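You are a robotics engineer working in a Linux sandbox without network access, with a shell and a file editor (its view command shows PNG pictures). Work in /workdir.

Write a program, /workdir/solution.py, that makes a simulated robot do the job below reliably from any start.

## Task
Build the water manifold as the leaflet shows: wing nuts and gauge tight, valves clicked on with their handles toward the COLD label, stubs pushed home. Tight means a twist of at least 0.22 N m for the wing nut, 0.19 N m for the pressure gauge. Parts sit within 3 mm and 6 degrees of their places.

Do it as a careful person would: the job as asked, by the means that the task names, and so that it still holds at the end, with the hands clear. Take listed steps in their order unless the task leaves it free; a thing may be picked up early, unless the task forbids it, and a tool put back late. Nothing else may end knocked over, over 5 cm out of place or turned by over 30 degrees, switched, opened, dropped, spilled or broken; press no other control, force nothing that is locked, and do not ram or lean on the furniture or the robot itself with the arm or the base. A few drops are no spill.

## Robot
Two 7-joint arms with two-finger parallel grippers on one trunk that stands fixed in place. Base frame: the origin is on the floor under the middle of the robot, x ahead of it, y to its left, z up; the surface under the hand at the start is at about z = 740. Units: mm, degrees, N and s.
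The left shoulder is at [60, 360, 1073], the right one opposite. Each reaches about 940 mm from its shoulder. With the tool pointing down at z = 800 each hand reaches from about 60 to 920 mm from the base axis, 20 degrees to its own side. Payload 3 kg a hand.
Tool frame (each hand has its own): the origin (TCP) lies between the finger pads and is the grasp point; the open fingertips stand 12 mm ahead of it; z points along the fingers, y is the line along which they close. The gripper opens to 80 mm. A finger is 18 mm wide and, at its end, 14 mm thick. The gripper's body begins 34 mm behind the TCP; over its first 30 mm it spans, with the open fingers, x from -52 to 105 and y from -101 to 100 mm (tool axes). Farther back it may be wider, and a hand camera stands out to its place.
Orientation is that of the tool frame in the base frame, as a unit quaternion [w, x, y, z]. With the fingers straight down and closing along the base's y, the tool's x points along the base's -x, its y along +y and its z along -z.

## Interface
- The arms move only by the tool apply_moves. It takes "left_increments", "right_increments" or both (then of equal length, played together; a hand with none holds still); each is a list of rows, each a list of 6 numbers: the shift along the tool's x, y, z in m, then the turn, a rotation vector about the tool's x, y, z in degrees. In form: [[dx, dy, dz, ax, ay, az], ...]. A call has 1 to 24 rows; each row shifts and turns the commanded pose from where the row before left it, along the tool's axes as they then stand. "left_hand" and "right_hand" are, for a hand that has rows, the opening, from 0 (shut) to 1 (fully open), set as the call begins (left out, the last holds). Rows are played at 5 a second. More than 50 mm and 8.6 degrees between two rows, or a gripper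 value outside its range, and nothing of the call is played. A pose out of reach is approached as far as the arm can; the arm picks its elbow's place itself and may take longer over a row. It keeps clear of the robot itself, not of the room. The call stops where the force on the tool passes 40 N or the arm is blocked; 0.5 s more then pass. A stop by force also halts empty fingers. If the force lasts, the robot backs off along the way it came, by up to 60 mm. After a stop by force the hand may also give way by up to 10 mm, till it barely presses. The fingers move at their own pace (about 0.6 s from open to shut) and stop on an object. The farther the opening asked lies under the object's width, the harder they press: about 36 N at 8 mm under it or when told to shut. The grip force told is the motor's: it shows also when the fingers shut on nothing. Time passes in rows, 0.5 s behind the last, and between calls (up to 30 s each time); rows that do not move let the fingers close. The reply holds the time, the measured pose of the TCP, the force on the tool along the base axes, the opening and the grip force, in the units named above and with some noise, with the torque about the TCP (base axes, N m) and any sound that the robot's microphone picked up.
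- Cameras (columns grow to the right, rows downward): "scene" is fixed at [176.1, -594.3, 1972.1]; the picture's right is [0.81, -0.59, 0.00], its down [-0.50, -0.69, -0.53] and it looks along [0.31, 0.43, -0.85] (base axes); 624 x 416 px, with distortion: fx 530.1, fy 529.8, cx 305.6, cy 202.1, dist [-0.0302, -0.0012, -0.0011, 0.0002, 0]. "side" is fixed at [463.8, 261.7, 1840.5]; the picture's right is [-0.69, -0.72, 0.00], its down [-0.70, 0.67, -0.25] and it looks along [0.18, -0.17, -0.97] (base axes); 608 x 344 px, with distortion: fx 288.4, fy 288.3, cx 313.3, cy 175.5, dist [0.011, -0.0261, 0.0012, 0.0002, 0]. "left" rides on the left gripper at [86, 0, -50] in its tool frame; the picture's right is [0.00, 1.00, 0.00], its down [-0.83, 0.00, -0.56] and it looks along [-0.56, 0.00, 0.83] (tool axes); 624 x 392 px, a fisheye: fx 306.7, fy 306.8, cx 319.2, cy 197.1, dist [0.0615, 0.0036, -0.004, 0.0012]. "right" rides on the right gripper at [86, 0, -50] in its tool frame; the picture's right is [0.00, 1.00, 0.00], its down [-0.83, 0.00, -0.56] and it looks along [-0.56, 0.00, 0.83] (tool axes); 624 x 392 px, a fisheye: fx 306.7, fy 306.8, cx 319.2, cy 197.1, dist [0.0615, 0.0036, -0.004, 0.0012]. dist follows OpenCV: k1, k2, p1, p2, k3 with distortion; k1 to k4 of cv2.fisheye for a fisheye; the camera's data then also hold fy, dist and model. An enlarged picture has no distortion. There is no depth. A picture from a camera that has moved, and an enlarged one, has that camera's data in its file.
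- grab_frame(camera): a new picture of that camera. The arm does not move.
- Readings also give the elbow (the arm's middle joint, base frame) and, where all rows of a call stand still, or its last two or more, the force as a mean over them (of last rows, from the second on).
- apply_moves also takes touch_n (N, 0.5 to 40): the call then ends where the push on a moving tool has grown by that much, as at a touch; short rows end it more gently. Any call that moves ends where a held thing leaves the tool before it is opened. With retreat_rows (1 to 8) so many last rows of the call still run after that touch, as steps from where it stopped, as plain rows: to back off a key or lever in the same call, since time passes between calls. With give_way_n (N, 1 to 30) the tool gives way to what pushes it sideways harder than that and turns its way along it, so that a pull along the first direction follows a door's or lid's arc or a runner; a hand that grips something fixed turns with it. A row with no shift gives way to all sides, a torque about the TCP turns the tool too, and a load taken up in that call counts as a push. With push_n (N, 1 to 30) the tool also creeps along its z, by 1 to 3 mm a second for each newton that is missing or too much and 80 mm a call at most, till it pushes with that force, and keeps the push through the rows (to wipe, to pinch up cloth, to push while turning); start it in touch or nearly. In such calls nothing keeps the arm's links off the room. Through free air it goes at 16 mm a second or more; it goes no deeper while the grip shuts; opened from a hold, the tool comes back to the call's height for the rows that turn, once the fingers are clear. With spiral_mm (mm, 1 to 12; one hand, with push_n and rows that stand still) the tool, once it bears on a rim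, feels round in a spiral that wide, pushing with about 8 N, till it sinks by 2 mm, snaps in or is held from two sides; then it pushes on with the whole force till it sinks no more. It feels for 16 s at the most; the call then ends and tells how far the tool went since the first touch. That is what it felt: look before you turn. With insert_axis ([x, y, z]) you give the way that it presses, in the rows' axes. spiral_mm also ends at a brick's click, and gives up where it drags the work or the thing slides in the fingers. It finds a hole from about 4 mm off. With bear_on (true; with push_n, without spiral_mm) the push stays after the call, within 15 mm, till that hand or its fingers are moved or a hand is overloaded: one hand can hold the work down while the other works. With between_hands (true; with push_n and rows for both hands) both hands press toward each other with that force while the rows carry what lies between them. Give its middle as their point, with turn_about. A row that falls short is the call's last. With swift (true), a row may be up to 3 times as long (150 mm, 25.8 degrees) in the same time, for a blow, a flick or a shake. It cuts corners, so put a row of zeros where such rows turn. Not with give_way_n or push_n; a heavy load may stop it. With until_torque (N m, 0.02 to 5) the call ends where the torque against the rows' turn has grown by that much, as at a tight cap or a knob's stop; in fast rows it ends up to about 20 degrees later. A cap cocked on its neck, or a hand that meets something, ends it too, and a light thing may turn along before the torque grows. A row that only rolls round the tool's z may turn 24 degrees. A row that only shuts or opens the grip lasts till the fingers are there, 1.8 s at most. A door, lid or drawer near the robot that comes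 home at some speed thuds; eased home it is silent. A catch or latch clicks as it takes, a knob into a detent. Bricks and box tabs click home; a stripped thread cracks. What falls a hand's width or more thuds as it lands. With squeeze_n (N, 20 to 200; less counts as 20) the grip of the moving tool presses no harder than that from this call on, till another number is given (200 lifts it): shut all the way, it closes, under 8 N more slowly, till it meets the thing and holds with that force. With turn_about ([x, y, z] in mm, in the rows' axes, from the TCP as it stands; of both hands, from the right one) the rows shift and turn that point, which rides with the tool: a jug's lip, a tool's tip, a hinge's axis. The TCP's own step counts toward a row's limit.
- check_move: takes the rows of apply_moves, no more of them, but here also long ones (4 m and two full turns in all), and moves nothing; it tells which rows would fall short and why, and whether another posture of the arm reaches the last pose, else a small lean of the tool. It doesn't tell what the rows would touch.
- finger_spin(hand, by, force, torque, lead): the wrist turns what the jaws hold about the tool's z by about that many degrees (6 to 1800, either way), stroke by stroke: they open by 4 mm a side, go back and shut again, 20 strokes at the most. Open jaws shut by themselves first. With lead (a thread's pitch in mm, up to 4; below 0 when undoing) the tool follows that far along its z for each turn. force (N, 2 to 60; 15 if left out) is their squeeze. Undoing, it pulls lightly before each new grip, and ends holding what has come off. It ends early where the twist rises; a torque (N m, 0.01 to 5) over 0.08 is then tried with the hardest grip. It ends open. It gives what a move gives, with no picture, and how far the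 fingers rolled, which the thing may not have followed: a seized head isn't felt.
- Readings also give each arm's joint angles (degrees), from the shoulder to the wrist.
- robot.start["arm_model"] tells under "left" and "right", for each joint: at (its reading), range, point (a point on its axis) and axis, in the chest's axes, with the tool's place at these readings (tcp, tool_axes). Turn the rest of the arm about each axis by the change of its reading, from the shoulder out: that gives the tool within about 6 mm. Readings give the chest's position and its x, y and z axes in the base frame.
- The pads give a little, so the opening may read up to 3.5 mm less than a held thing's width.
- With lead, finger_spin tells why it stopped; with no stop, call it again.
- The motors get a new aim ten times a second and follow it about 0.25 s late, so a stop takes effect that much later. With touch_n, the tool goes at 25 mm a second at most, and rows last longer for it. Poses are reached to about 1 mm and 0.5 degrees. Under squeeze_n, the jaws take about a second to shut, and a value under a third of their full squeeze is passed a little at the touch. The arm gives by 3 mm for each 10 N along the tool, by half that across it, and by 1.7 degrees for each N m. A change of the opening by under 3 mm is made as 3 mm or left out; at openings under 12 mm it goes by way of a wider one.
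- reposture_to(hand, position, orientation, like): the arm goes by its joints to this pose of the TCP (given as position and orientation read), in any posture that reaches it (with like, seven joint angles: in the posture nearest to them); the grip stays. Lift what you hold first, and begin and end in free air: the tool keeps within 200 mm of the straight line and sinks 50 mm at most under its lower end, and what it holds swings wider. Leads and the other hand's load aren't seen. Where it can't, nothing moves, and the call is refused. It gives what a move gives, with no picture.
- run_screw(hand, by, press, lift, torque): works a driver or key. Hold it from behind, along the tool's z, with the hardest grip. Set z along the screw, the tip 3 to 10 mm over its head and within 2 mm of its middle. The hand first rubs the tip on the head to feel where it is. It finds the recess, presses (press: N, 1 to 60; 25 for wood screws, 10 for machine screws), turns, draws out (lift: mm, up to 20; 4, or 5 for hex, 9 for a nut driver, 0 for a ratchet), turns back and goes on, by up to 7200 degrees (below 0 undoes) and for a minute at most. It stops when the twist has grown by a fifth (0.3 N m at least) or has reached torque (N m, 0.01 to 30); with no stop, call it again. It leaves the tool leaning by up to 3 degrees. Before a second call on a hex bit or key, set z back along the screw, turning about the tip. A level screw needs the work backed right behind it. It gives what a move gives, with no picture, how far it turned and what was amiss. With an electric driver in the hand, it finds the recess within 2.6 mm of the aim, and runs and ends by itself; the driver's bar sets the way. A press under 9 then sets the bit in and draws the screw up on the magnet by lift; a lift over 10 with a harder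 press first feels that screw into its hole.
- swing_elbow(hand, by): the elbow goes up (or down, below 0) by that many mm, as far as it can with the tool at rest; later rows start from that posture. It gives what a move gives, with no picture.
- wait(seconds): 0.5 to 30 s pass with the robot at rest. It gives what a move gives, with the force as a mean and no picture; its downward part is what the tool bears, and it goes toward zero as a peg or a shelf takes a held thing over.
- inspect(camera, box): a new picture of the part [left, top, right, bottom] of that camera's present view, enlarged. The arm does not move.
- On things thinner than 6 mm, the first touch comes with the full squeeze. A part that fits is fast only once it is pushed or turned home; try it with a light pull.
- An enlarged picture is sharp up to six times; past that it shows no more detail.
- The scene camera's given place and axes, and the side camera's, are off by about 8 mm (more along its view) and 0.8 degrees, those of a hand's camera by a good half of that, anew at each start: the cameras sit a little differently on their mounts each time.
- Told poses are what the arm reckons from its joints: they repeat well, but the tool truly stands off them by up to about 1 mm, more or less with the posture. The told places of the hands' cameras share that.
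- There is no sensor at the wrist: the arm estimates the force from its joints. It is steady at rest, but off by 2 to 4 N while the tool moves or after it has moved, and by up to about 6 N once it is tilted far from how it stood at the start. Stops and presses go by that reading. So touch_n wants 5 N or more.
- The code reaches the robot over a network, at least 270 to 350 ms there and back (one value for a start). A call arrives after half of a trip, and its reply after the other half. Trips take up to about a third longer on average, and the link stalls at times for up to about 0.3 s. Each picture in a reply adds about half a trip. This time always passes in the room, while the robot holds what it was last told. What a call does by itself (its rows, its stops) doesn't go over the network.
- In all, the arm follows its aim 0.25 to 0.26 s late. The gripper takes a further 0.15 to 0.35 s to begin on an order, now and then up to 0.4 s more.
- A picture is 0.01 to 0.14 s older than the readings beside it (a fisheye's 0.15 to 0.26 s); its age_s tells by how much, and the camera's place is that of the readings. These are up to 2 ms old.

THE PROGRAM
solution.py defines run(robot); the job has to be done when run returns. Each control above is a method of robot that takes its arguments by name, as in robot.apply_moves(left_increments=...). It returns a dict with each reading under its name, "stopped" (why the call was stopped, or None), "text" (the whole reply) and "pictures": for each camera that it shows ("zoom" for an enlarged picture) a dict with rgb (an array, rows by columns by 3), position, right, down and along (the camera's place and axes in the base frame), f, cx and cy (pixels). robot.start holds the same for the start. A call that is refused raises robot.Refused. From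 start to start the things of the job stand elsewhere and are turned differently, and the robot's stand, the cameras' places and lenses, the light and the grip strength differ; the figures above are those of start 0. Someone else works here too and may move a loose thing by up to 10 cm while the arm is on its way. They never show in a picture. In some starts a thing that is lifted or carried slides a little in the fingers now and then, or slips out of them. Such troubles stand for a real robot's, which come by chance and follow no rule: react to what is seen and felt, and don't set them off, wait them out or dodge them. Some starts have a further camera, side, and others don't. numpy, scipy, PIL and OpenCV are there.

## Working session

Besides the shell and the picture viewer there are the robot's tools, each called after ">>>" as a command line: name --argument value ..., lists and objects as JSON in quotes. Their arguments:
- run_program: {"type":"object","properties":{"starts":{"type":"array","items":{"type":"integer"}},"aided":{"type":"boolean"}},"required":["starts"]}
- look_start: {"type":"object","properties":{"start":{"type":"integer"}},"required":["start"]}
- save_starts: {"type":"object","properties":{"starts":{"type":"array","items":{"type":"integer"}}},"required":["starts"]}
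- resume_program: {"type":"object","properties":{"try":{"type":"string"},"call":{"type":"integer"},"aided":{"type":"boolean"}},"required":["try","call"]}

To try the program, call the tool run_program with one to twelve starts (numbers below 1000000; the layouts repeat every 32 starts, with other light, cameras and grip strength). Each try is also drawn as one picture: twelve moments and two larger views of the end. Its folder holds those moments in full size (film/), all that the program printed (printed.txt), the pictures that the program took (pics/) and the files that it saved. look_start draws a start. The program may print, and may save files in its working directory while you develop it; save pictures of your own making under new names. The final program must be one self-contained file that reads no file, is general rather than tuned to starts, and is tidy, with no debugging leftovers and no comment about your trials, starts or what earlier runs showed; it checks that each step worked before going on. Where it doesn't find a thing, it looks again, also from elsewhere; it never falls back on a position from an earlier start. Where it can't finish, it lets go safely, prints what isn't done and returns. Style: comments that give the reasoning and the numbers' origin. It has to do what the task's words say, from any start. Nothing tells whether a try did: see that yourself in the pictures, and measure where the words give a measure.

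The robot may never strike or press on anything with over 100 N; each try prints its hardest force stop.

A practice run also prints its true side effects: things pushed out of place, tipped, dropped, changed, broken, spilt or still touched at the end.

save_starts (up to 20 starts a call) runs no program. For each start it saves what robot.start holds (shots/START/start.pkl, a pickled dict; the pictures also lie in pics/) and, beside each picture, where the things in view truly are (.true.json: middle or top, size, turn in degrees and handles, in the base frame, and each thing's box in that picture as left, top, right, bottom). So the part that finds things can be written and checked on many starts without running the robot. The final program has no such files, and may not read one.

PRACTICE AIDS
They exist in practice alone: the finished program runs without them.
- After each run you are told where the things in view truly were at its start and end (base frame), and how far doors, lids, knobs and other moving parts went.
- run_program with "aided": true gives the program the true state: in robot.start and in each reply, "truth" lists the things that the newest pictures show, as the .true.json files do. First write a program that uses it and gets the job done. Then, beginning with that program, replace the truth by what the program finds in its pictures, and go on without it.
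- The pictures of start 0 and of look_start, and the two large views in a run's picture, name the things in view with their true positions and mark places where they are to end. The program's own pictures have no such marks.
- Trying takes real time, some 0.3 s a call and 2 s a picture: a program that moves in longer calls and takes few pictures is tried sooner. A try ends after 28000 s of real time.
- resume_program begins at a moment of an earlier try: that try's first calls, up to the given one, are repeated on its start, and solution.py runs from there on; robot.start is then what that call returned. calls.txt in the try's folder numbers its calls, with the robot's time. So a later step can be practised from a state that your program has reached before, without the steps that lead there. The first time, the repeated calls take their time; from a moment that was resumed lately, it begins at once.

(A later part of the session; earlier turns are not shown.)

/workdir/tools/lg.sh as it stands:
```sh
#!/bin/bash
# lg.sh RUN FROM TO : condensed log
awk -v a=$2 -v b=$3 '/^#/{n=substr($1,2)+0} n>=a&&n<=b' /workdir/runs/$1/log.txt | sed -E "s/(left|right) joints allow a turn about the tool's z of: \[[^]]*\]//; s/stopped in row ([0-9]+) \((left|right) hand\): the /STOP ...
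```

```bash
cd /workdir; n=$(grep -B1 -m1 "PULL TEST" runs/031_start74/log.txt | head -1 | cut -d' ' -f1 | tr -d '#'); tools/lg.sh 031_start74 $((n-9)) $((n+14))
```

```text
#544 t 1313.5 r n6 d46 a2 touch_n: 8, hand: 0.32 p [ 617.1 -220.4 831.2] F [-0.1 0.4 1.9] Mz 0.09 o 25.7 
#545 t 1314.9 r n1 d0 a0 hand: 0.0 p [ 617 -220.4 831.1] F [-0.2 0.4 1.9] Mz 0.08 o 15.2 
== insert @545 t 1315 right blue stub at [ 616.5 -220.6 793.8] lean 0/0 to [557 74 828.9] cold stub 1 cost 0.6
#546 t 1318.5 r n14 d412 a20 p [557.9 74.8 958.2] F [ 1 -1 0.5] Mz 0.02 o 15.2 
 fit blue stub (3, 2) q 0.62 [-0.6 -0.4 0.2 -0.3 -0.4 2.2]
 fit blue stub (6, 3) q 0.64 [-0.6 -0.6 0.4 -0.2 -0.4 3.4]
 fit board (6, 3) q 0.43 e 0.56 [0.5 0.2 0.7 0.1 0.2 0.3]
#548 t 1321.8 r n3 d22 a1 touch_n: 8 p [558.5 73.3 937.5] F [ 1 -1.2 1.5] Mz -0.06 o 15.2 
 fit blue stub (3, 2) q 0.69 [0 0 -0.2 -0.3 0.1 0 ]
 fit blue stub (6, 3) q 0.69 [ 0 0.2 -0.4 -0.5 0.1 -0.6]
 fit board (3,) q 0.34 e 0.57 [0.3 0 0.2 0.4 0.1 0.1]
 fit blue valve (2,) q 0.45 [-0.3 -0.1 0.2 0.2 -0.2 -0.4]
#550 t 1325.5 r n16 d31 a1 touch_n: 8 p [558.2 73.3 928.3] F [ 0.4 -0.9 0.4] Mz -0.01 o 15.2 STOP9 force
#551 t 1328.8 r n1 d0 a0 push_n: 12, spiral_mm: 4, insert_axis: [0.02, -0.01, 1.0] p [559.6 73.8 911.2] F [ 0.1 -1 1.6] Mz 0.02 o 15.2 the right tool went since the first touch: [1.0, 0.6, -17.0] stop
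== push @551 t 1329 right 
#552 t 1330.7 r n6 d10 a0 touch_n: 13.0 p [559.8 74 911.2] F [ 0 -0.9 2.3] Mz 0.04 o 15.2 STOP6 force
#553 t 1333.4 r n11 d21 a0 touch_n: 26 p [560.9 74.9 911 ] F [0.3 0.8 2.4] Mz 0.05 o 15.2 STOP10 force
PULL TEST
#554 t 1334.8 r n3 d0 a0 p [560.4 74.7 911 ] F [1.2 0.8 3.7] Mz 0.02 o 15.2 
#555 t 1338.2 r n13 d25 a0 touch_n: 36 p [560.3 74 935.2] F [ 0.5 -0.1 0 ] Mz -0.04 o 15.2 
#556 t 1339.6 r n3 d0 a0 p [560.3 74 935 ] F [ 0.5 -0.1 0 ] Mz -0.04 o 15.2 
#557 t 1343.7 r n15 d28 a0 touch_n: 8 p [560.1 74.6 911.1] F [-0.3 -1 2.3] Mz -0.05 o 15.2 STOP15 force
== push @557 t 1344 right 
#558 t 1345.8 r n6 d10 a0 touch_n: 13.0 p [560.1 74.7 911 ] F [-0.7 -0.8 1.3] Mz -0.03 o 15.2 STOP6 force
#559 t 1348.5 r n11 d21 a0 touch_n: 26 p [560.4 75.3 910.9] F [0.5 0.8 1.9] Mz -0.18 o 15.2 STOP9 force
#560 t 1349.8 r n1 d0 a0 hand: 0.32 p [560.2 73.9 909.8] F [ 0.3 -0.1 0.9] Mz -0.17 o 25.2 
#561 t 1351.7 r n5 d46 a0 p [559.9 73.6 956.2] F [ 0.1 -0.1 -0.1] Mz -0.01 o 25.2 
 fit board (6, 3) q 0.43 e 0.59 [-0.3 -0.3 0.3 0.3 0.2 -0.1]
 fit blue stub (5, 2) q 0.64 [-0.1 0.1 0.9 0.3 -0.5 2.1]
== pick @562 t 1352 right red stub at [ 632.1 -265.7 793 ] lean 0/0 to [641.1 48.2 828.4] hot stub 1 cost 1.2
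#563 cpu 1.0 t 1356.3 r n11 d365 a14 hand: 1.0 p [ 632.1 -266.1 877 ] F [1.1 0.4 0.3] Mz 0.03 o 79.6 
== see_loose @563 t 1356 right 
 fit red stub (10, 5) q 0.70 [-1.2 1.1 2.4 1.1 -0.7 6.9]
 fit red stub (6, 3) q 0.67 [ 0.2 0.5 0.6 0.1 0 5.7]
 fit red stub (6, 3) q 0.68 [-1 1.4 0.8 0 0 -1.6]
#565 t 1361.2 r n6 d48 a2 touch_n: 8, hand: 0.32 p [ 631.6 -263.3 831.1] F [0.8 0 0.2] Mz 0.01 o 25.5 
#566 t 1362.4 r n1 d0 a0 hand: 0.0 p [ 631.5 -263.3 831 ] F [ 0.7 -0.1 0.2] Mz 0.01 o 15.3 
== insert @566 t 1362 right red stub at [ 631.1 -264.3 794 ] lean 0/0 to [641.1 48.2 828.4] hot stub 1 cost 0.6
#567 t 1366.2 r n14 d424 a30 p [642.5 48.2 957.8] F [-0.5 -0.6 0.9] Mz 0.00 o 15.2 
```

View /workdir/runs/031_start74/film.png

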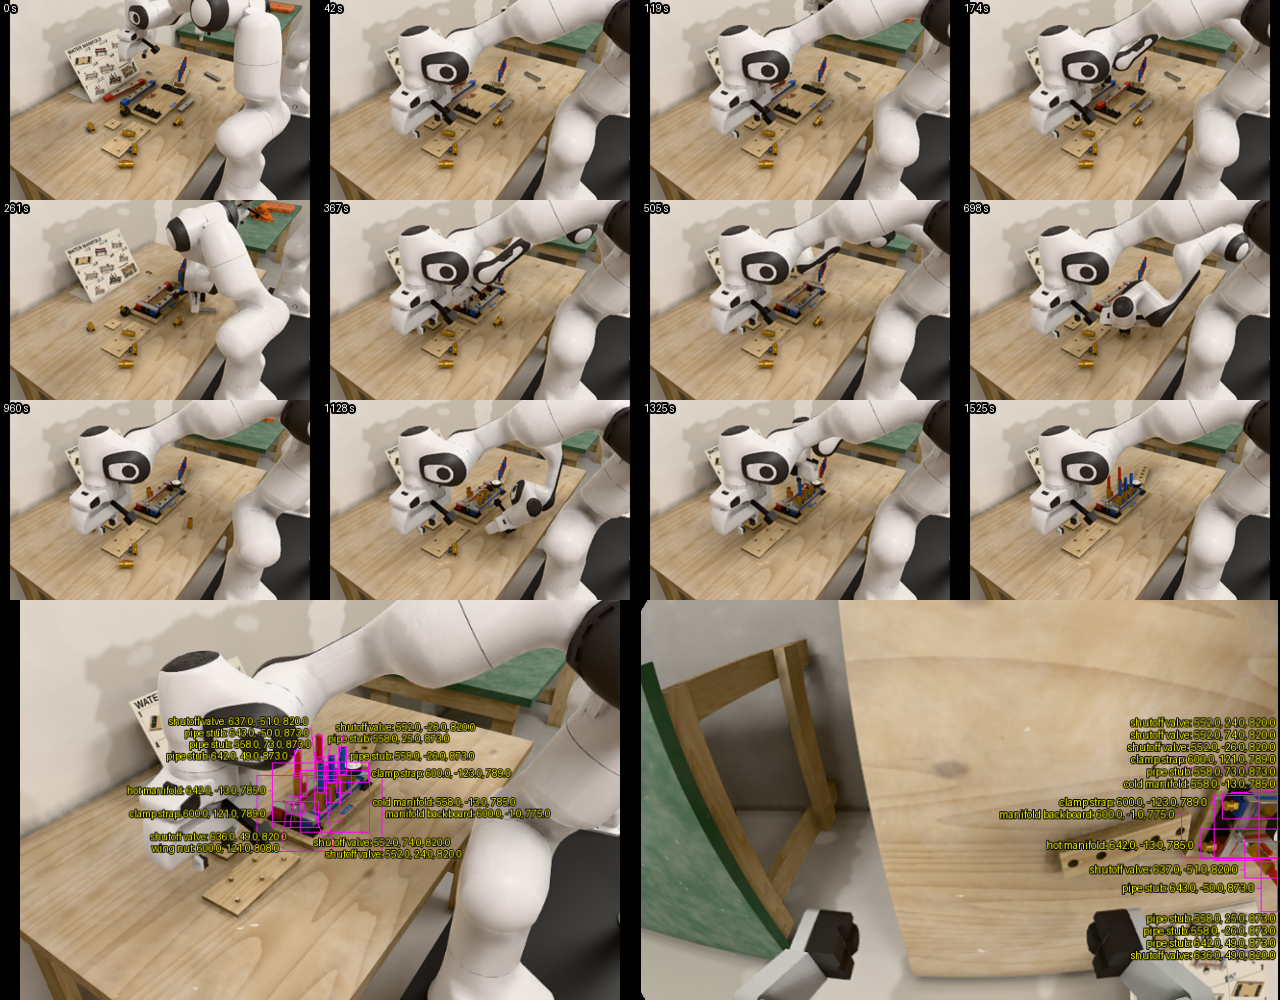

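```bash
cd /workdir; cat tools/rec.py | head -30; ls runs/031_start74/pics | head -5; ls runs/031_start74/pics | wc -l; ls v | head -50
```

```text
import sys;ARGS=sys.argv[1:];sys.argv=sys.argv[:1]
exec(open('/workdir/tools/fake.py').read())
_R={}
def rec(run):
    if run not in _R: _R[run]=pickle.load(open(f'/workdir/runs/{run}/rec.pkl','rb'))
    return _R[run]
def state(d):
    th=[Thing(KINDS[n],T,g) for n,T,g in d['things']];b=[t for t in th if t.kind is BOARD]
    for i,f in d['seats']:
        if i is not None: b[0].riders.append(th[i])
    return th
def shot(run,n):
    """view, things (as believed before), things (as believed at the next dump), index of the load"""
    R,S=rec(run);_,_,k,d=[r for r in R if r[0]==n][0];f=sorted(glob.glob(f'/workdir/runs/{run}/pics/*_zoom.png'),key=lambda f:int(f.split('/')[-1].split('_')[0]))[::-1][sum(r[1]=='inspect' and r[0]>n for r in R)][:-4]
    p=json.load(open(f+'.json'));p['rgb']=cv2.imread(f+'.png')[...,::-1].copy()
    a=A(k['camera']);m=d['arms'][k['camera']=='right'];a.mount,a.wood,_,a.load,a.hold,a.opening=m
    nxt=sorted([(r[0]-.5,r[3]) for r in R if r[1]=='inspect' and r[0]>n]+[(c,s) for c,s in S.items() if c>=n],key=lambda x:x[0])
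    return View(p,a),state(d),state(nxt[0][1]) if nxt else None
def pics(run,pat):
    """picture numbers whose following log lines match"""
    out=[];n=None;ctx=''
    for l in open(f'/workdir/runs/{run}/log.txt'):
        if l.startswith('==') and not l.startswith('== see_load'): ctx=l
        if l.startswith('#') and ' pic ' in l: n=int(l.split()[0][1:]);c=ctx
        elif n and l.startswith('      fit') and re.search(pat,c+l,re.S): out.append((n,c.split()[1],l.split('fit ')[1].split(' (')[0]));n=None
    return out
import re
000_left.json
000_left.png
000_right.json
000_right.png
000_scene.json
266
a.png
b.png
cal2.pkl
m1.png
m2.png
mount0.pkl
mount2.pkl
```

```bash
cd /workdir; ls; wc -l src/*.py; ls -d */ | head -50
```

```text
old
pics
runs
shots
solution.py
src
start0
tools
v
    87 src/a_geo.py
    92 src/b_shape.py
    87 src/c_parts.py
   262 src/d_vision.py
   115 src/e_things.py
   317 src/f_search.py
    84 src/g_kin.py
   125 src/h_arm.py
   307 src/i_plan.py
   518 src/j_job.py
    86 src/x2.py
    82 src/z_dev.py
  2162 total
old/
pics/
runs/
shots/
src/
start0/
tools/
v/
```

```bash
cd /workdir; cat src/j_job.py
```

```text
# ---------------------------------------------------------------------------------------------
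# The leaflet
# ---------------------------------------------------------------------------------------------

class Thread:
    """pitch, and travel from the first turn to the seat, in mm; torque: what counts as tight.
    The fingers hold width mm at a height, asking for the opening grip, and go back at clear."""

    def __init__(self, pitch, travel, torque, height, width, grip, clear):
        self.pitch, self.travel, self.torque = pitch, travel, torque
        self.height, self.width, self.grip, self.clear = height, width, grip, clear


# The nut is held by its hub, with the wings between the pads, so that it cannot slip far. The gauge
# seats hard, so it is held lightly: the pads slip before its thread can suffer.
NUT_THREAD = Thread(pitch=1.25, travel=8.5, torque=0.22, height=16.5, width=17.8, grip=0, clear=56)
GAUGE_THREAD = Thread(pitch=1.4, travel=5.8, torque=0.19, height=43, width=50, grip=46.5, clear=60)


class Seat:
    """The place on the board for one thing, which sinks in by depth mm after it meets the rim.
    lean: how far the hand may lean there; turns: how the thing may be turned in it; on: the seat
    of the part that it sits on; push: whether it has to be pushed home; handle: whether it can
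    swivel in its seat, and has a handle that is to point to the COLD label."""

    def __init__(self, name, kind, at, depth, lean, turns=(0,), on=None, thread=None, push=False, handle=False):
        self.name, self.kind, self.place, self.depth, self.lean = name, kind, shift(*at), depth, lean
        self.turns, self.on, self.thread, self.push, self.handle = turns, on, thread, push, handle
        self.slip = 4 if push else 0
        self.swivels = handle or turns is ROUND
        self.thing, self.fast, self.askew = None, not (thread or push), 0

    @property
    def done(self):
        # The task allows 6 degrees; the rest is left for the error of sight.
        return bool(self.thing) and self.fast and abs(self.askew) < 3.5

    def nearest(self, board, T):
        """The pose in this seat that is most like T."""
        spin = heading((inv(board.T @ self.place) @ T)[:3, 0])
        if self.turns is not ROUND:
            spin = min(self.turns, key=lambda allowed: abs(wrap(allowed - spin)))
        return board.T @ self.place @ turn('z', spin)

    def lodged(self, board, T):
        """The same, but at any stage of being screwed down, pushed home or set straight."""
        own = inv(board.T @ self.place) @ T
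        height = np.clip(own[2, 3], -self.thread.travel if self.thread else 0, 8 * self.push)
        return shift(z=height) @ self.nearest(board, T) @ turn('z', self.handle * heading(own[:3, 0]))

    def admits(self, board, T):
        """Whether a thing at T is lodged here, by the task's 3 mm and 6 degrees."""
        miss = offset(self.lodged(board, T), T)
        return norm(miss[:3]) < 3 and np.degrees(norm(miss[3:])) < 6

    def blindness(self, board, tools):
        """The cost of tool poses from which the camera sees little of the handle, or nothing."""
        aside = angle(tools[..., :2, 0], -board.T[:2, 1]) * self.handle
        return np.where(aside < 80, ramp(aside, 30, 80), np.inf)


def leaflet():
    """The steps in their order, each a list of seats."""
    lanes, names = {BLUE: -LANE, RED: LANE}, {BLUE: 'cold', RED: 'hot'}
    ends = {-STUD: 'closed', STUD: 'inlet'}
    port_top = CRADLE_FLOOR + PORT_TOP
    manifolds = {colour: Seat(f'{names[colour]} manifold', MANIFOLD[colour], (0, y, CRADLE_FLOOR), 12, 35)
                 for colour, y in lanes.items()}
    straps = [Seat(f'strap at the {end} end', STRAP, (x, 0, STUD_TOP - 30), 19, 35, (0, 180))
              for x, end in ends.items()]
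    nuts = [Seat(f'wing nut at the {end} end', NUT, (x, 0, STUD_TOP - 5.5), 5.5, 46, ROUND, thread=NUT_THREAD)
            for x, end in ends.items()]
    gauge = Seat('gauge', GAUGE, (GAUGE_PORT, -LANE, port_top - 7.7), 7.7, 46, ROUND, manifolds[BLUE], GAUGE_THREAD)
    valves, stubs = [], []
    for colour, y in lanes.items():
        for number, x in enumerate(PORTS[colour], 1):
            valves.append(Seat(f'{names[colour]} valve {number}', VALVE[colour], (x, y, port_top - 14), 14, 20,
                               on=manifolds[colour], push=True, handle=True))
            stubs.append(Seat(f'{names[colour]} stub {number}', STUB[colour], (x, y, port_top + 22), 20, 50,
                              ROUND, on=valves[-1], push=True))
    return [list(manifolds.values()), straps, nuts, [gauge], valves, stubs]


# ---------------------------------------------------------------------------------------------
# The work
# ---------------------------------------------------------------------------------------------

# Places on its own half of the bench that a hand's camera looks at, and the hand's yaw and tilt.
SURVEY = [(500, 480, 0, 30), (640, 330, 70, 8), (780, 170, 0, 14), (520, 130, -80, 14), (740, 450, -170, 16)]

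# Like LOOSE and FLAT: for a thing in the fingers that has stayed put or has slid, for one in its
# seat, and for one that has just been seen.
FIRM = np.array([0.8, 0.8, 0.3, 0.02, 0.02, 0.04])
HELD = np.array([3, 3, 3, 0.1, 0.1, 0.1])
SEATED = np.array([0.7, 0.7, 3, 0.03, 0.03, 0.15])
STILL = np.array([1, 1, 0.4, 0.004, 0.004, 0.01])


class Setback(Exception):
    """Something went otherwise than planned."""


class Job:
    SETBACKS = 8        # in one step, before it is given up

    def __init__(self, robot):
        self.arms = [Arm(robot, 'left'), Arm(robot, 'right')]
        self.scene, self.steps, self.surveys = Scene(), leaflet(), 0

    def run(self):
        try:
            for seats in self.steps:
                self.do(seats)
        except Setback:
            print('Not done:', ', '.join(seat.name for seats in self.steps for seat in seats if not seat.done))
        for arm in self.arms:
            with contextlib.suppress(Setback):
                self.free_hand(arm)
                self.fly(arm, arm.park)

    def do(self, seats):
        """One step of the leaflet. After a setback the hands are freed and all is looked at again."""
        for setbacks in range(self.SETBACKS + 1):
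            try:
                if setbacks or not self.surveys:
                    for arm in self.arms:
                        self.free_hand(arm)
                    self.survey()
                # A part may be dragged, and set down twice on its way, and then has to be made fast.
                for _ in range(6 * len(seats) + 1):
                    if not self.advance(seats):
                        return
                raise Setback('the step does not come to an end')
            except Setback as setback:
                print('Setback:', setback)
        raise Setback('too many setbacks')

    def advance(self, seats):
        """Does the next thing that the seats need; False if they need nothing more."""
        if not self.scene.of(BOARD):
            raise Setback('the board is not found')
        for seat, thing in itertools.product(seats, self.scene.loose()):
            if not seat.thing and thing.kind is seat.kind and seat.admits(self.scene.board, thing.T):
                self.note_seated(seat, thing)
        seats = [seat for seat in seats if not seat.done]
        seat = next((seat for seat in seats if seat.thing), None)
        if seat and seat.thread:
            self.tighten(seat)
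        elif seat:
            self.swivel(seat) if seat.fast else self.press(seat)
        elif seats:
            self.bring(seats)
        return bool(seats)

    def bring(self, seats):
        """Takes a part into one of the empty seats or toward it, setting it down as seldom as can be."""
        first = {seat.kind: seat for seat in reversed(seats)}
        planners = [Planner(self.scene, self.arms, thing, first[thing.kind])
                    for thing in self.scene.loose() if thing.kind in first]
        # The nearest come first, as they may be in the way of the others.
        planners.sort(key=lambda planner: norm(planner.thing.middle - planner.goal[:3, 3]))
        for way, planner in itertools.product(Planner.WAYS, planners):
            move = planner.plan([way])
            if move:
                move = self.pick(planner, move)
                self.insert(move) if move.seat else self.set_down(move)
                self.scene.failed.pop()
                return
        for drag in filter(None, map(Planner.drag, planners)):
            return self.drag(*drag)
        raise Setback(f'{"no way to bring" if planners else "no part found for"} the {seats[0].name}')

    # Looking

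    def survey(self):
        """Looks the bench over with both hands, each time from other places, and once more if a
        part is missing."""
        for _ in range(2):
            dx, dy, share = [(0, 0, 1), (-20, -60, 0.75), (20, 50, 0.55)][self.surveys % 3]
            views = []
            for arm in self.arms:
                own = []
                for x, y, yaw, tilt in SURVEY:
                    side = arm.reach.side
                    camera = (shift(x + dx, (y + dy) * side, TABLE) @ turn('z', share * yaw * side)
                              @ turn('y', tilt) @ DOWN @ pose(CAMERA[:3, :3]) @ shift(z=-435))
                    self.travel(arm, camera @ inv(CAMERA), opening=80)
                    own.append(arm.picture())
                if not self.surveys:
                    sight_fingers(own)
                views += own
            self.scene.update(views) if self.surveys else self.scene.begin(views)
            self.surveys += 1
            if not any(kind.pinches or kind is BOARD for kind in self.scene.missing()):
                return

    def see_board(self, view, give):
        if not self.scene.follow_board([view], give):
            raise Setback('the board is not where it was')

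    def see_loose(self, arm, thing):
        view = arm.picture(thing.middle, thing.shape.radius + 30)
        score, found = settle(thing, [thing.T], [view], self.scene.without(thing))
        if score < POOR:
            raise Setback(f'the {thing.kind.name} is not where it was')
        thing.put(found.T)

    def see_load(self, arm, view):
        """Measures how the thing sits in the fingers. It can slide there, and turn about the line
        along which they close; but one picture tells depth badly, so that has to show clearly."""
        thing, others = arm.load, self.scene.without(arm.load)
        start = lambda swing, give: thing.copy(view.tool @ turn('y', swing) @ inv(arm.hold), give)
        fits = [refined(start(0, FIRM), [view], others, (3, 2)), refined(start(0, HELD), [view], others, (6, 3))]
        if best_of(fits)[0] < GOOD:
            fits += [refined(start(swing, LOOSE), [view], others, (10, 5)) for swing in (0, 20, -20)]
        score, found = best_of(fits, fits[0][1], -0.05)
        if score < POOR:
            raise Setback(f'the {thing.kind.name} is not seen in the fingers')
        thing.put(found.T)
        arm.hold = inv(thing.T) @ view.tool

    def see_seated(self, arm, seat, thing):
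        """Checks that the thing is lodged in its seat; if not, it counts as loose."""
        board, others = self.scene.board, self.scene.without(thing)
        if seat.thing:
            board.riders.remove(thing)
            seat.thing = None
        within = inv(board.T) @ thing.T
        view = arm.picture(thing.middle, thing.shape.radius + 45)
        self.see_board(view, FLAT)
        fits = []
        for spin in sorted(wrap(np.arange(0, 360 / len(thing.kind.twins), 15)), key=abs) if seat.swivels else [0]:
            fits.append(refined(thing.copy(board.T @ within @ turn('z', spin), SEATED), [view], others, (5, 2)))
            if fits[-1][0] > GOOD:
                break
        score, found = best_of(fits, fits[0][1], -0.05)
        thing.put(found.T)
        if score < POOR or not seat.admits(board, thing.T):
            raise Setback(f'the {seat.name} does not sit right')
        self.note_seated(seat, thing)

    def note_seated(self, seat, thing):
        board = self.scene.board
        seat.thing, thing.T = thing, seat.lodged(board, thing.T)
        board.riders.append(thing)
        miss = offset(seat.nearest(board, thing.T), thing.T)
        seat.askew = np.degrees(miss[5])
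        # A push fit that has not taken stands 5 mm proud.
        seat.fast &= bool(miss[2] < 3.3)

    # Moving

    def fly(self, arm, goal, **options):
        """Takes the tool straight up, and across to a safe height above goal."""
        outline = np.vstack([BODY, finger_points(40)]
                            + ([apply(inv(arm.hold), arm.load.shape.skin[:200])] if arm.load else []))
        poses = arm.line(arm.aim, goal)
        points = apply(poses, outline)
        # The hand also stays over any small part that someone may have put in its way.
        floor = np.maximum(Relief(self.scene.without(arm.load)).height(points, 30) + 25, TABLE + 75)
        heights = poses[:, 2, 3] + np.maximum((floor - points[..., 2]).max(1), 0)
        poses[:, 2, 3] = np.minimum(np.maximum.accumulate(heights), np.maximum.accumulate(heights[::-1])[::-1])
        rise = [poses[0]] * 2 if poses[0, 2, 3] > arm.aim[2, 3] + 3 else []
        if not arm.move(*rise, *poses[1:], poses[-1], **options):
            raise Setback(f'the {arm.name} hand was stopped on its way')

    def rise(self, arm, **options):
        self.fly(arm, arm.aim, **options)

    def travel(self, arm, goal, **options):
        """Flies to goal once the other arm is parked. An arm whose elbow has drifted is parked too."""
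        for other in self.arms:
            away = other is not arm and norm((other.aim - other.park)[:2, 3]) > 20
            if away or other is arm and not arm.load and abs(arm.joints[2]) > 50:
                self.fly(other, other.park)
                other.unwind()
        self.fly(arm, goal, **options)

    def pick(self, planner, move):
        """Takes hold of the thing. The plan is made anew from a close picture."""
        thing = move.thing
        for _ in range(3):
            planned = move
            self.travel(move.arm, move.pick, opening=80)
            self.see_loose(move.arm, thing)
            move = planner.plan()
            if not move:
                raise Setback(f'no way to take the {thing.kind.name}')
            change = offset(planned.pick, move.pick)
            if move.arm is planned.arm and norm(change[:2]) < 15 and np.degrees(norm(change[3:])) < 25:
                break
        else:
            self.travel(move.arm, move.pick, opening=80)
        arm = move.arm
        self.scene.failed.append(move.pick)         # till the move has been carried out
        if not arm.descend(move.pick, 5, opening=move.opening) and arm.T[2, 3] > move.pick[2, 3] + 3:
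            raise Setback(f'the fingers met something at the {thing.kind.name}')
        self.grip(arm, move.width, thing)
        thing.put(move.pick @ inv(move.hold))
        arm.load, arm.hold = thing, inv(thing.T) @ arm.aim
        return move

    def drag(self, arm, thing, tool, step):
        """Draws a thing along the bench by the shut fingers, whose pads hold better than the wood."""
        self.travel(arm, tool, opening=80)
        before = thing.middle
        self.see_loose(arm, thing)
        arm.descend(shift(*thing.middle - before - 4 * UP) @ tool, 12, touch=5, opening=0)
        arm.move(step @ arm.aim, stride=6, push_n=5, insert_axis=(-arm.aim[2, :3]).tolist())
        thing.put(step @ thing.T)
        self.rise(arm)
        self.let_go(arm, 80)
        self.see_loose(arm, thing)

    def grip(self, arm, width, thing, opening=0):
        arm.rest(opening=opening)
        if arm.opening > width + 2:
            arm.rest(2)
        # The pads give, so the opening reads up to 3.5 mm under the width.
        if not width - 4.5 < arm.opening < width + 2:
            raise Setback(f'the fingers did not get the {thing.kind.name}')

    def let_go(self, arm, opening=None):
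        opening = min(opening or arm.opening + PLAY, 80)
        arm.rest(opening=opening)
        if arm.opening < opening - 3:
            arm.rest(3)
        arm.load = None

    def set_down(self, move):
        arm, thing = move.arm, move.thing
        self.travel(arm, move.end @ arm.hold)
        self.see_load(arm, arm.picture(apply(arm.T @ inv(arm.hold), thing.shape.middle), thing.shape.radius + 25))
        arm.descend(shift(z=-2) @ move.end @ arm.hold, 8)
        thing.put(arm.T @ inv(arm.hold))
        if thing.T[2, 3] > move.end[2, 3] + 6:
            raise Setback(f'the {thing.kind.name} met something on its way down')
        self.let_go(arm, move.opening)
        thing.put(shift(z=move.end[2, 3] - thing.T[2, 3]) @ thing.T)
        thing.places.append(thing.middle)
        self.rise(arm)

    def free_hand(self, arm):
        """Leaves the hand empty and clear; what it still holds is set down on the bench."""
        thing = arm.load
        if thing:
            arm.rest(3)
        if thing and arm.opening > 3:
            self.rise(arm)
            thing.put(arm.aim @ inv(arm.hold))
            end = Planner(self.scene, [arm], thing).aside(arm)
            if end is not None:
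                self.travel(arm, end @ arm.hold)
            # It is not known how the thing hangs, so the hand feels for the bench.
            low = thing.kind.grounded(arm.aim @ inv(arm.hold), TABLE - 15)
            arm.descend(low @ arm.hold, 45)
            thing.put(arm.T @ inv(arm.hold))
        if arm.opening < 75:
            self.let_go(arm)
        self.rise(arm)

    # Fitting

    def line_up(self, arm, seat, wide):
        """The tool's pose that seats its load, from one picture of both, so that the errors of
        the camera and of the arm cancel."""
        thing, board = arm.load, self.scene.board
        thing.put(arm.T @ inv(arm.hold))
        mouth = apply(board.T @ seat.place, [0, 0, seat.depth])
        view = arm.picture() if wide else arm.picture((mouth + thing.middle) / 2, thing.shape.radius + 30)
        self.see_load(arm, view)
        self.see_board(view, FLAT if wide else STILL)
        goal = seat.nearest(board, thing.T)
        if seat.on and not wide:
            # The part below has some play of its own.
            base, mouth = seat.on.thing, apply(goal, [0, 0, seat.depth])
            found = refined(base.copy(base.T, STILL), [view], self.scene.without(base), (2,))[1]
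            goal = shift(*(apply(found.T @ inv(base.T), mouth) - mouth)[:2]) @ goal
        return goal @ arm.hold

    def insert(self, move):
        arm, seat, thing = move.arm, move.seat, move.thing
        self.travel(arm, shift(z=seat.depth) @ move.end @ arm.hold)
        for _ in range(3):
            goal = self.line_up(arm, seat, wide=True)
            if norm((goal - arm.aim)[:2, 3]) < 12 and angle(goal[:3, 2], arm.aim[:3, 2]) < 10:
                break
            self.travel(arm, shift(z=seat.depth) @ goal)
        # A push fit may hold the part up soon after it has entered; all others go right down.
        entered = seat.depth - 4 if seat.push else 2.8
        arm.clicked = False
        for _ in range(3):
            if not arm.descend(shift(z=seat.depth + 7) @ goal, 0):
                raise Setback(f'the {thing.kind.name} met something over its seat')
            goal = self.line_up(arm, seat, wide=False)
            arm.descend(shift(z=-3) @ goal, seat.depth + 7)
            if arm.T[2, 3] - goal[2, 3] > entered and arm.opening > 3:
                arm.rest(push_n=12, spiral_mm=4, insert_axis=(-arm.aim[2, :3]).tolist())
            if arm.opening < 3:
                raise Setback(f'the {thing.kind.name} slipped out of the fingers')
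            if arm.T[2, 3] - goal[2, 3] < entered:
                break
            arm.move(shift(z=seat.depth + 7 + goal[2, 3] - arm.aim[2, 3]) @ arm.aim, stride=10)
        else:
            raise Setback(f'the {seat.name} does not go in')
        if seat.push:
            self.push(arm, 26)
            # A valve snaps on, or else is pressed afterward; a stub goes home without a sound.
            seat.fast = arm.clicked or not seat.handle
        self.let_go(arm)
        thing.put(goal @ inv(arm.hold))
        self.rise(arm)
        self.see_seated(arm, seat, thing)

    def push(self, arm, most):
        """Pushes down in two stages, or till the part clicks. Arm and pads give about 0.7 mm a newton."""
        for force in (most / 2, most):
            if not arm.clicked:
                arm.move(shift(z=-0.8 * force) @ arm.aim, stride=2, touch_n=force)

    def over_seat(self, seat, height, sweep, opening):
        """The arm, and the roll, with which an upright hand best sweeps these angles over a seat."""
        relief, options = Relief(self.scene.without(seat.thing)), []
        point = seat.thing.T[:3, 3] + height * UP
        for arm, joint in itertools.product(self.arms, range(-140, 141, 10)):
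            roll = arm.reach.middle_roll(point) + joint
            tools = shift(*point) @ turn('z', roll + np.array(sweep)) @ DOWN
            costs = (arm.reach.strain(tools, relief) + seat.blindness(self.scene.board, tools)
                     + crowding(tools, opening, relief))
            options.append((costs.max() + arm.way(arm.aim, tools[0]) + abs(joint) / 100, arm, roll))
        cost, arm, roll = min(options, key=lambda option: option[0])
        if np.isinf(cost):
            raise Setback(f'no room for a hand over the {seat.name}')
        return arm, roll, lambda roll: shift(*seat.thing.T[:3, 3] + height * UP) @ turn('z', roll) @ DOWN

    def press(self, seat):
        """Presses a part home from above with the shut fingertips, which cannot slip as a grip does."""
        thing = seat.thing
        arm, roll, tool = self.over_seat(seat, thing.shape.corners[:, 2].max() + 12, [0], 0)
        self.travel(arm, tool(roll), opening=80)
        self.see_seated(arm, seat, thing)
        arm.clicked = False
        arm.descend(shift(z=-3) @ tool(roll), 10, opening=0)
        self.push(arm, 32)
        # That is the hardest push that such a fit needs, so it is fast if it is seen to be down.
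        seat.fast = True
        self.rise(arm)
        self.let_go(arm, 80)
        self.see_seated(arm, seat, thing)
        if not seat.fast:
            raise Setback(f'the {seat.name} does not go home')

    def swivel(self, seat):
        """Turns a valve on its port, by its top, so that the handle points to the COLD label."""
        thing, width = seat.thing, 24
        correction = lambda: np.clip(seat.askew, -45, 45)
        arm, roll, tool = self.over_seat(seat, 54, np.linspace(0, -correction(), 4), width + PLAY)
        self.travel(arm, tool(roll), opening=80)
        self.see_seated(arm, seat, thing)
        if seat.done:
            return
        if not arm.descend(tool(roll), 5, opening=width + PLAY):
            raise Setback(f'the fingers met something at the {seat.name}')
        self.grip(arm, width, thing)
        arm.play(rolls(correction(), 5))
        self.let_go(arm)
        thing.put(thing.T @ turn('z', -correction()))
        self.rise(arm)
        self.see_seated(arm, seat, thing)

    def tighten(self, seat):
        """Screws the part down by half turns, clockwise from above."""
        thing, thread = seat.thing, seat.thread
        arm, middle, tool = self.over_seat(seat, thread.height, range(-105, 121, 15), thread.clear)
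        # The farthest back that the hand can begin, in line with the wings.
        first = lambda: middle + 115 - (middle + 115 - heading(thing.T[:3, 0])) % (360 / len(thing.kind.twins))
        self.travel(arm, tool(first()), opening=thread.clear)
        self.see_seated(arm, seat, thing)
        roll, floor = first(), (self.scene.board.T @ seat.place)[2, 3] - thread.travel
        self.travel(arm, tool(roll))
        if not arm.descend(tool(roll), 5):
            raise Setback(f'the fingers met something at the {seat.name}')
        for stroke in range(int(2 * thread.travel / thread.pitch) + 8):
            self.grip(arm, thread.width, thing, thread.grip)
            unloaded, held = arm.twist, None
            # The first strokes bear down a little so that the thread takes; the last ones go slowly.
            degrees = roll - (middle - 90)
            sink = thread.pitch * degrees / 360 + (stroke < 2)
            stride = 22.5 if thing.T[2, 3] - floor > 2 else 12
            if not arm.play(rolls(degrees, stride, sink), until_torque=0.37):
                # The stop lets the twist go again, and may be a false one. So it is built up anew.
                for _ in range(12):
                    if arm.twist - unloaded < 0.5:
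                        arm.play(rolls(3))
                held = arm.twist
            self.let_go(arm, thread.clear)
            turned = 120 + wrap(roll - roll_of(arm.T) - 120)
            roll -= turned
            thing.put(shift(z=max(-thread.pitch * turned / 360, floor - thing.T[2, 3])) @ thing.T @ turn('z', -turned))
            # The torque reading wanders as the arm moves, but its fall at letting go is good to 0.03 N m.
            if held is not None and held - arm.twist > thread.torque + 0.1:
                seat.fast = True
                break
            back = 180 * (roll < middle - 70)
            if not arm.play(arm.rows([tool(roll)]) + rolls(-back)):
                raise Setback(f'the fingers met something at the {seat.name}')
            roll += back
        self.rise(arm)
        self.see_seated(arm, seat, thing)
        if not seat.fast or thing.T[2, 3] - floor > 3:
            seat.fast = False
            raise Setback(f'the {seat.name} does not draw tight')


def run(robot):
    Job(robot).run()
```

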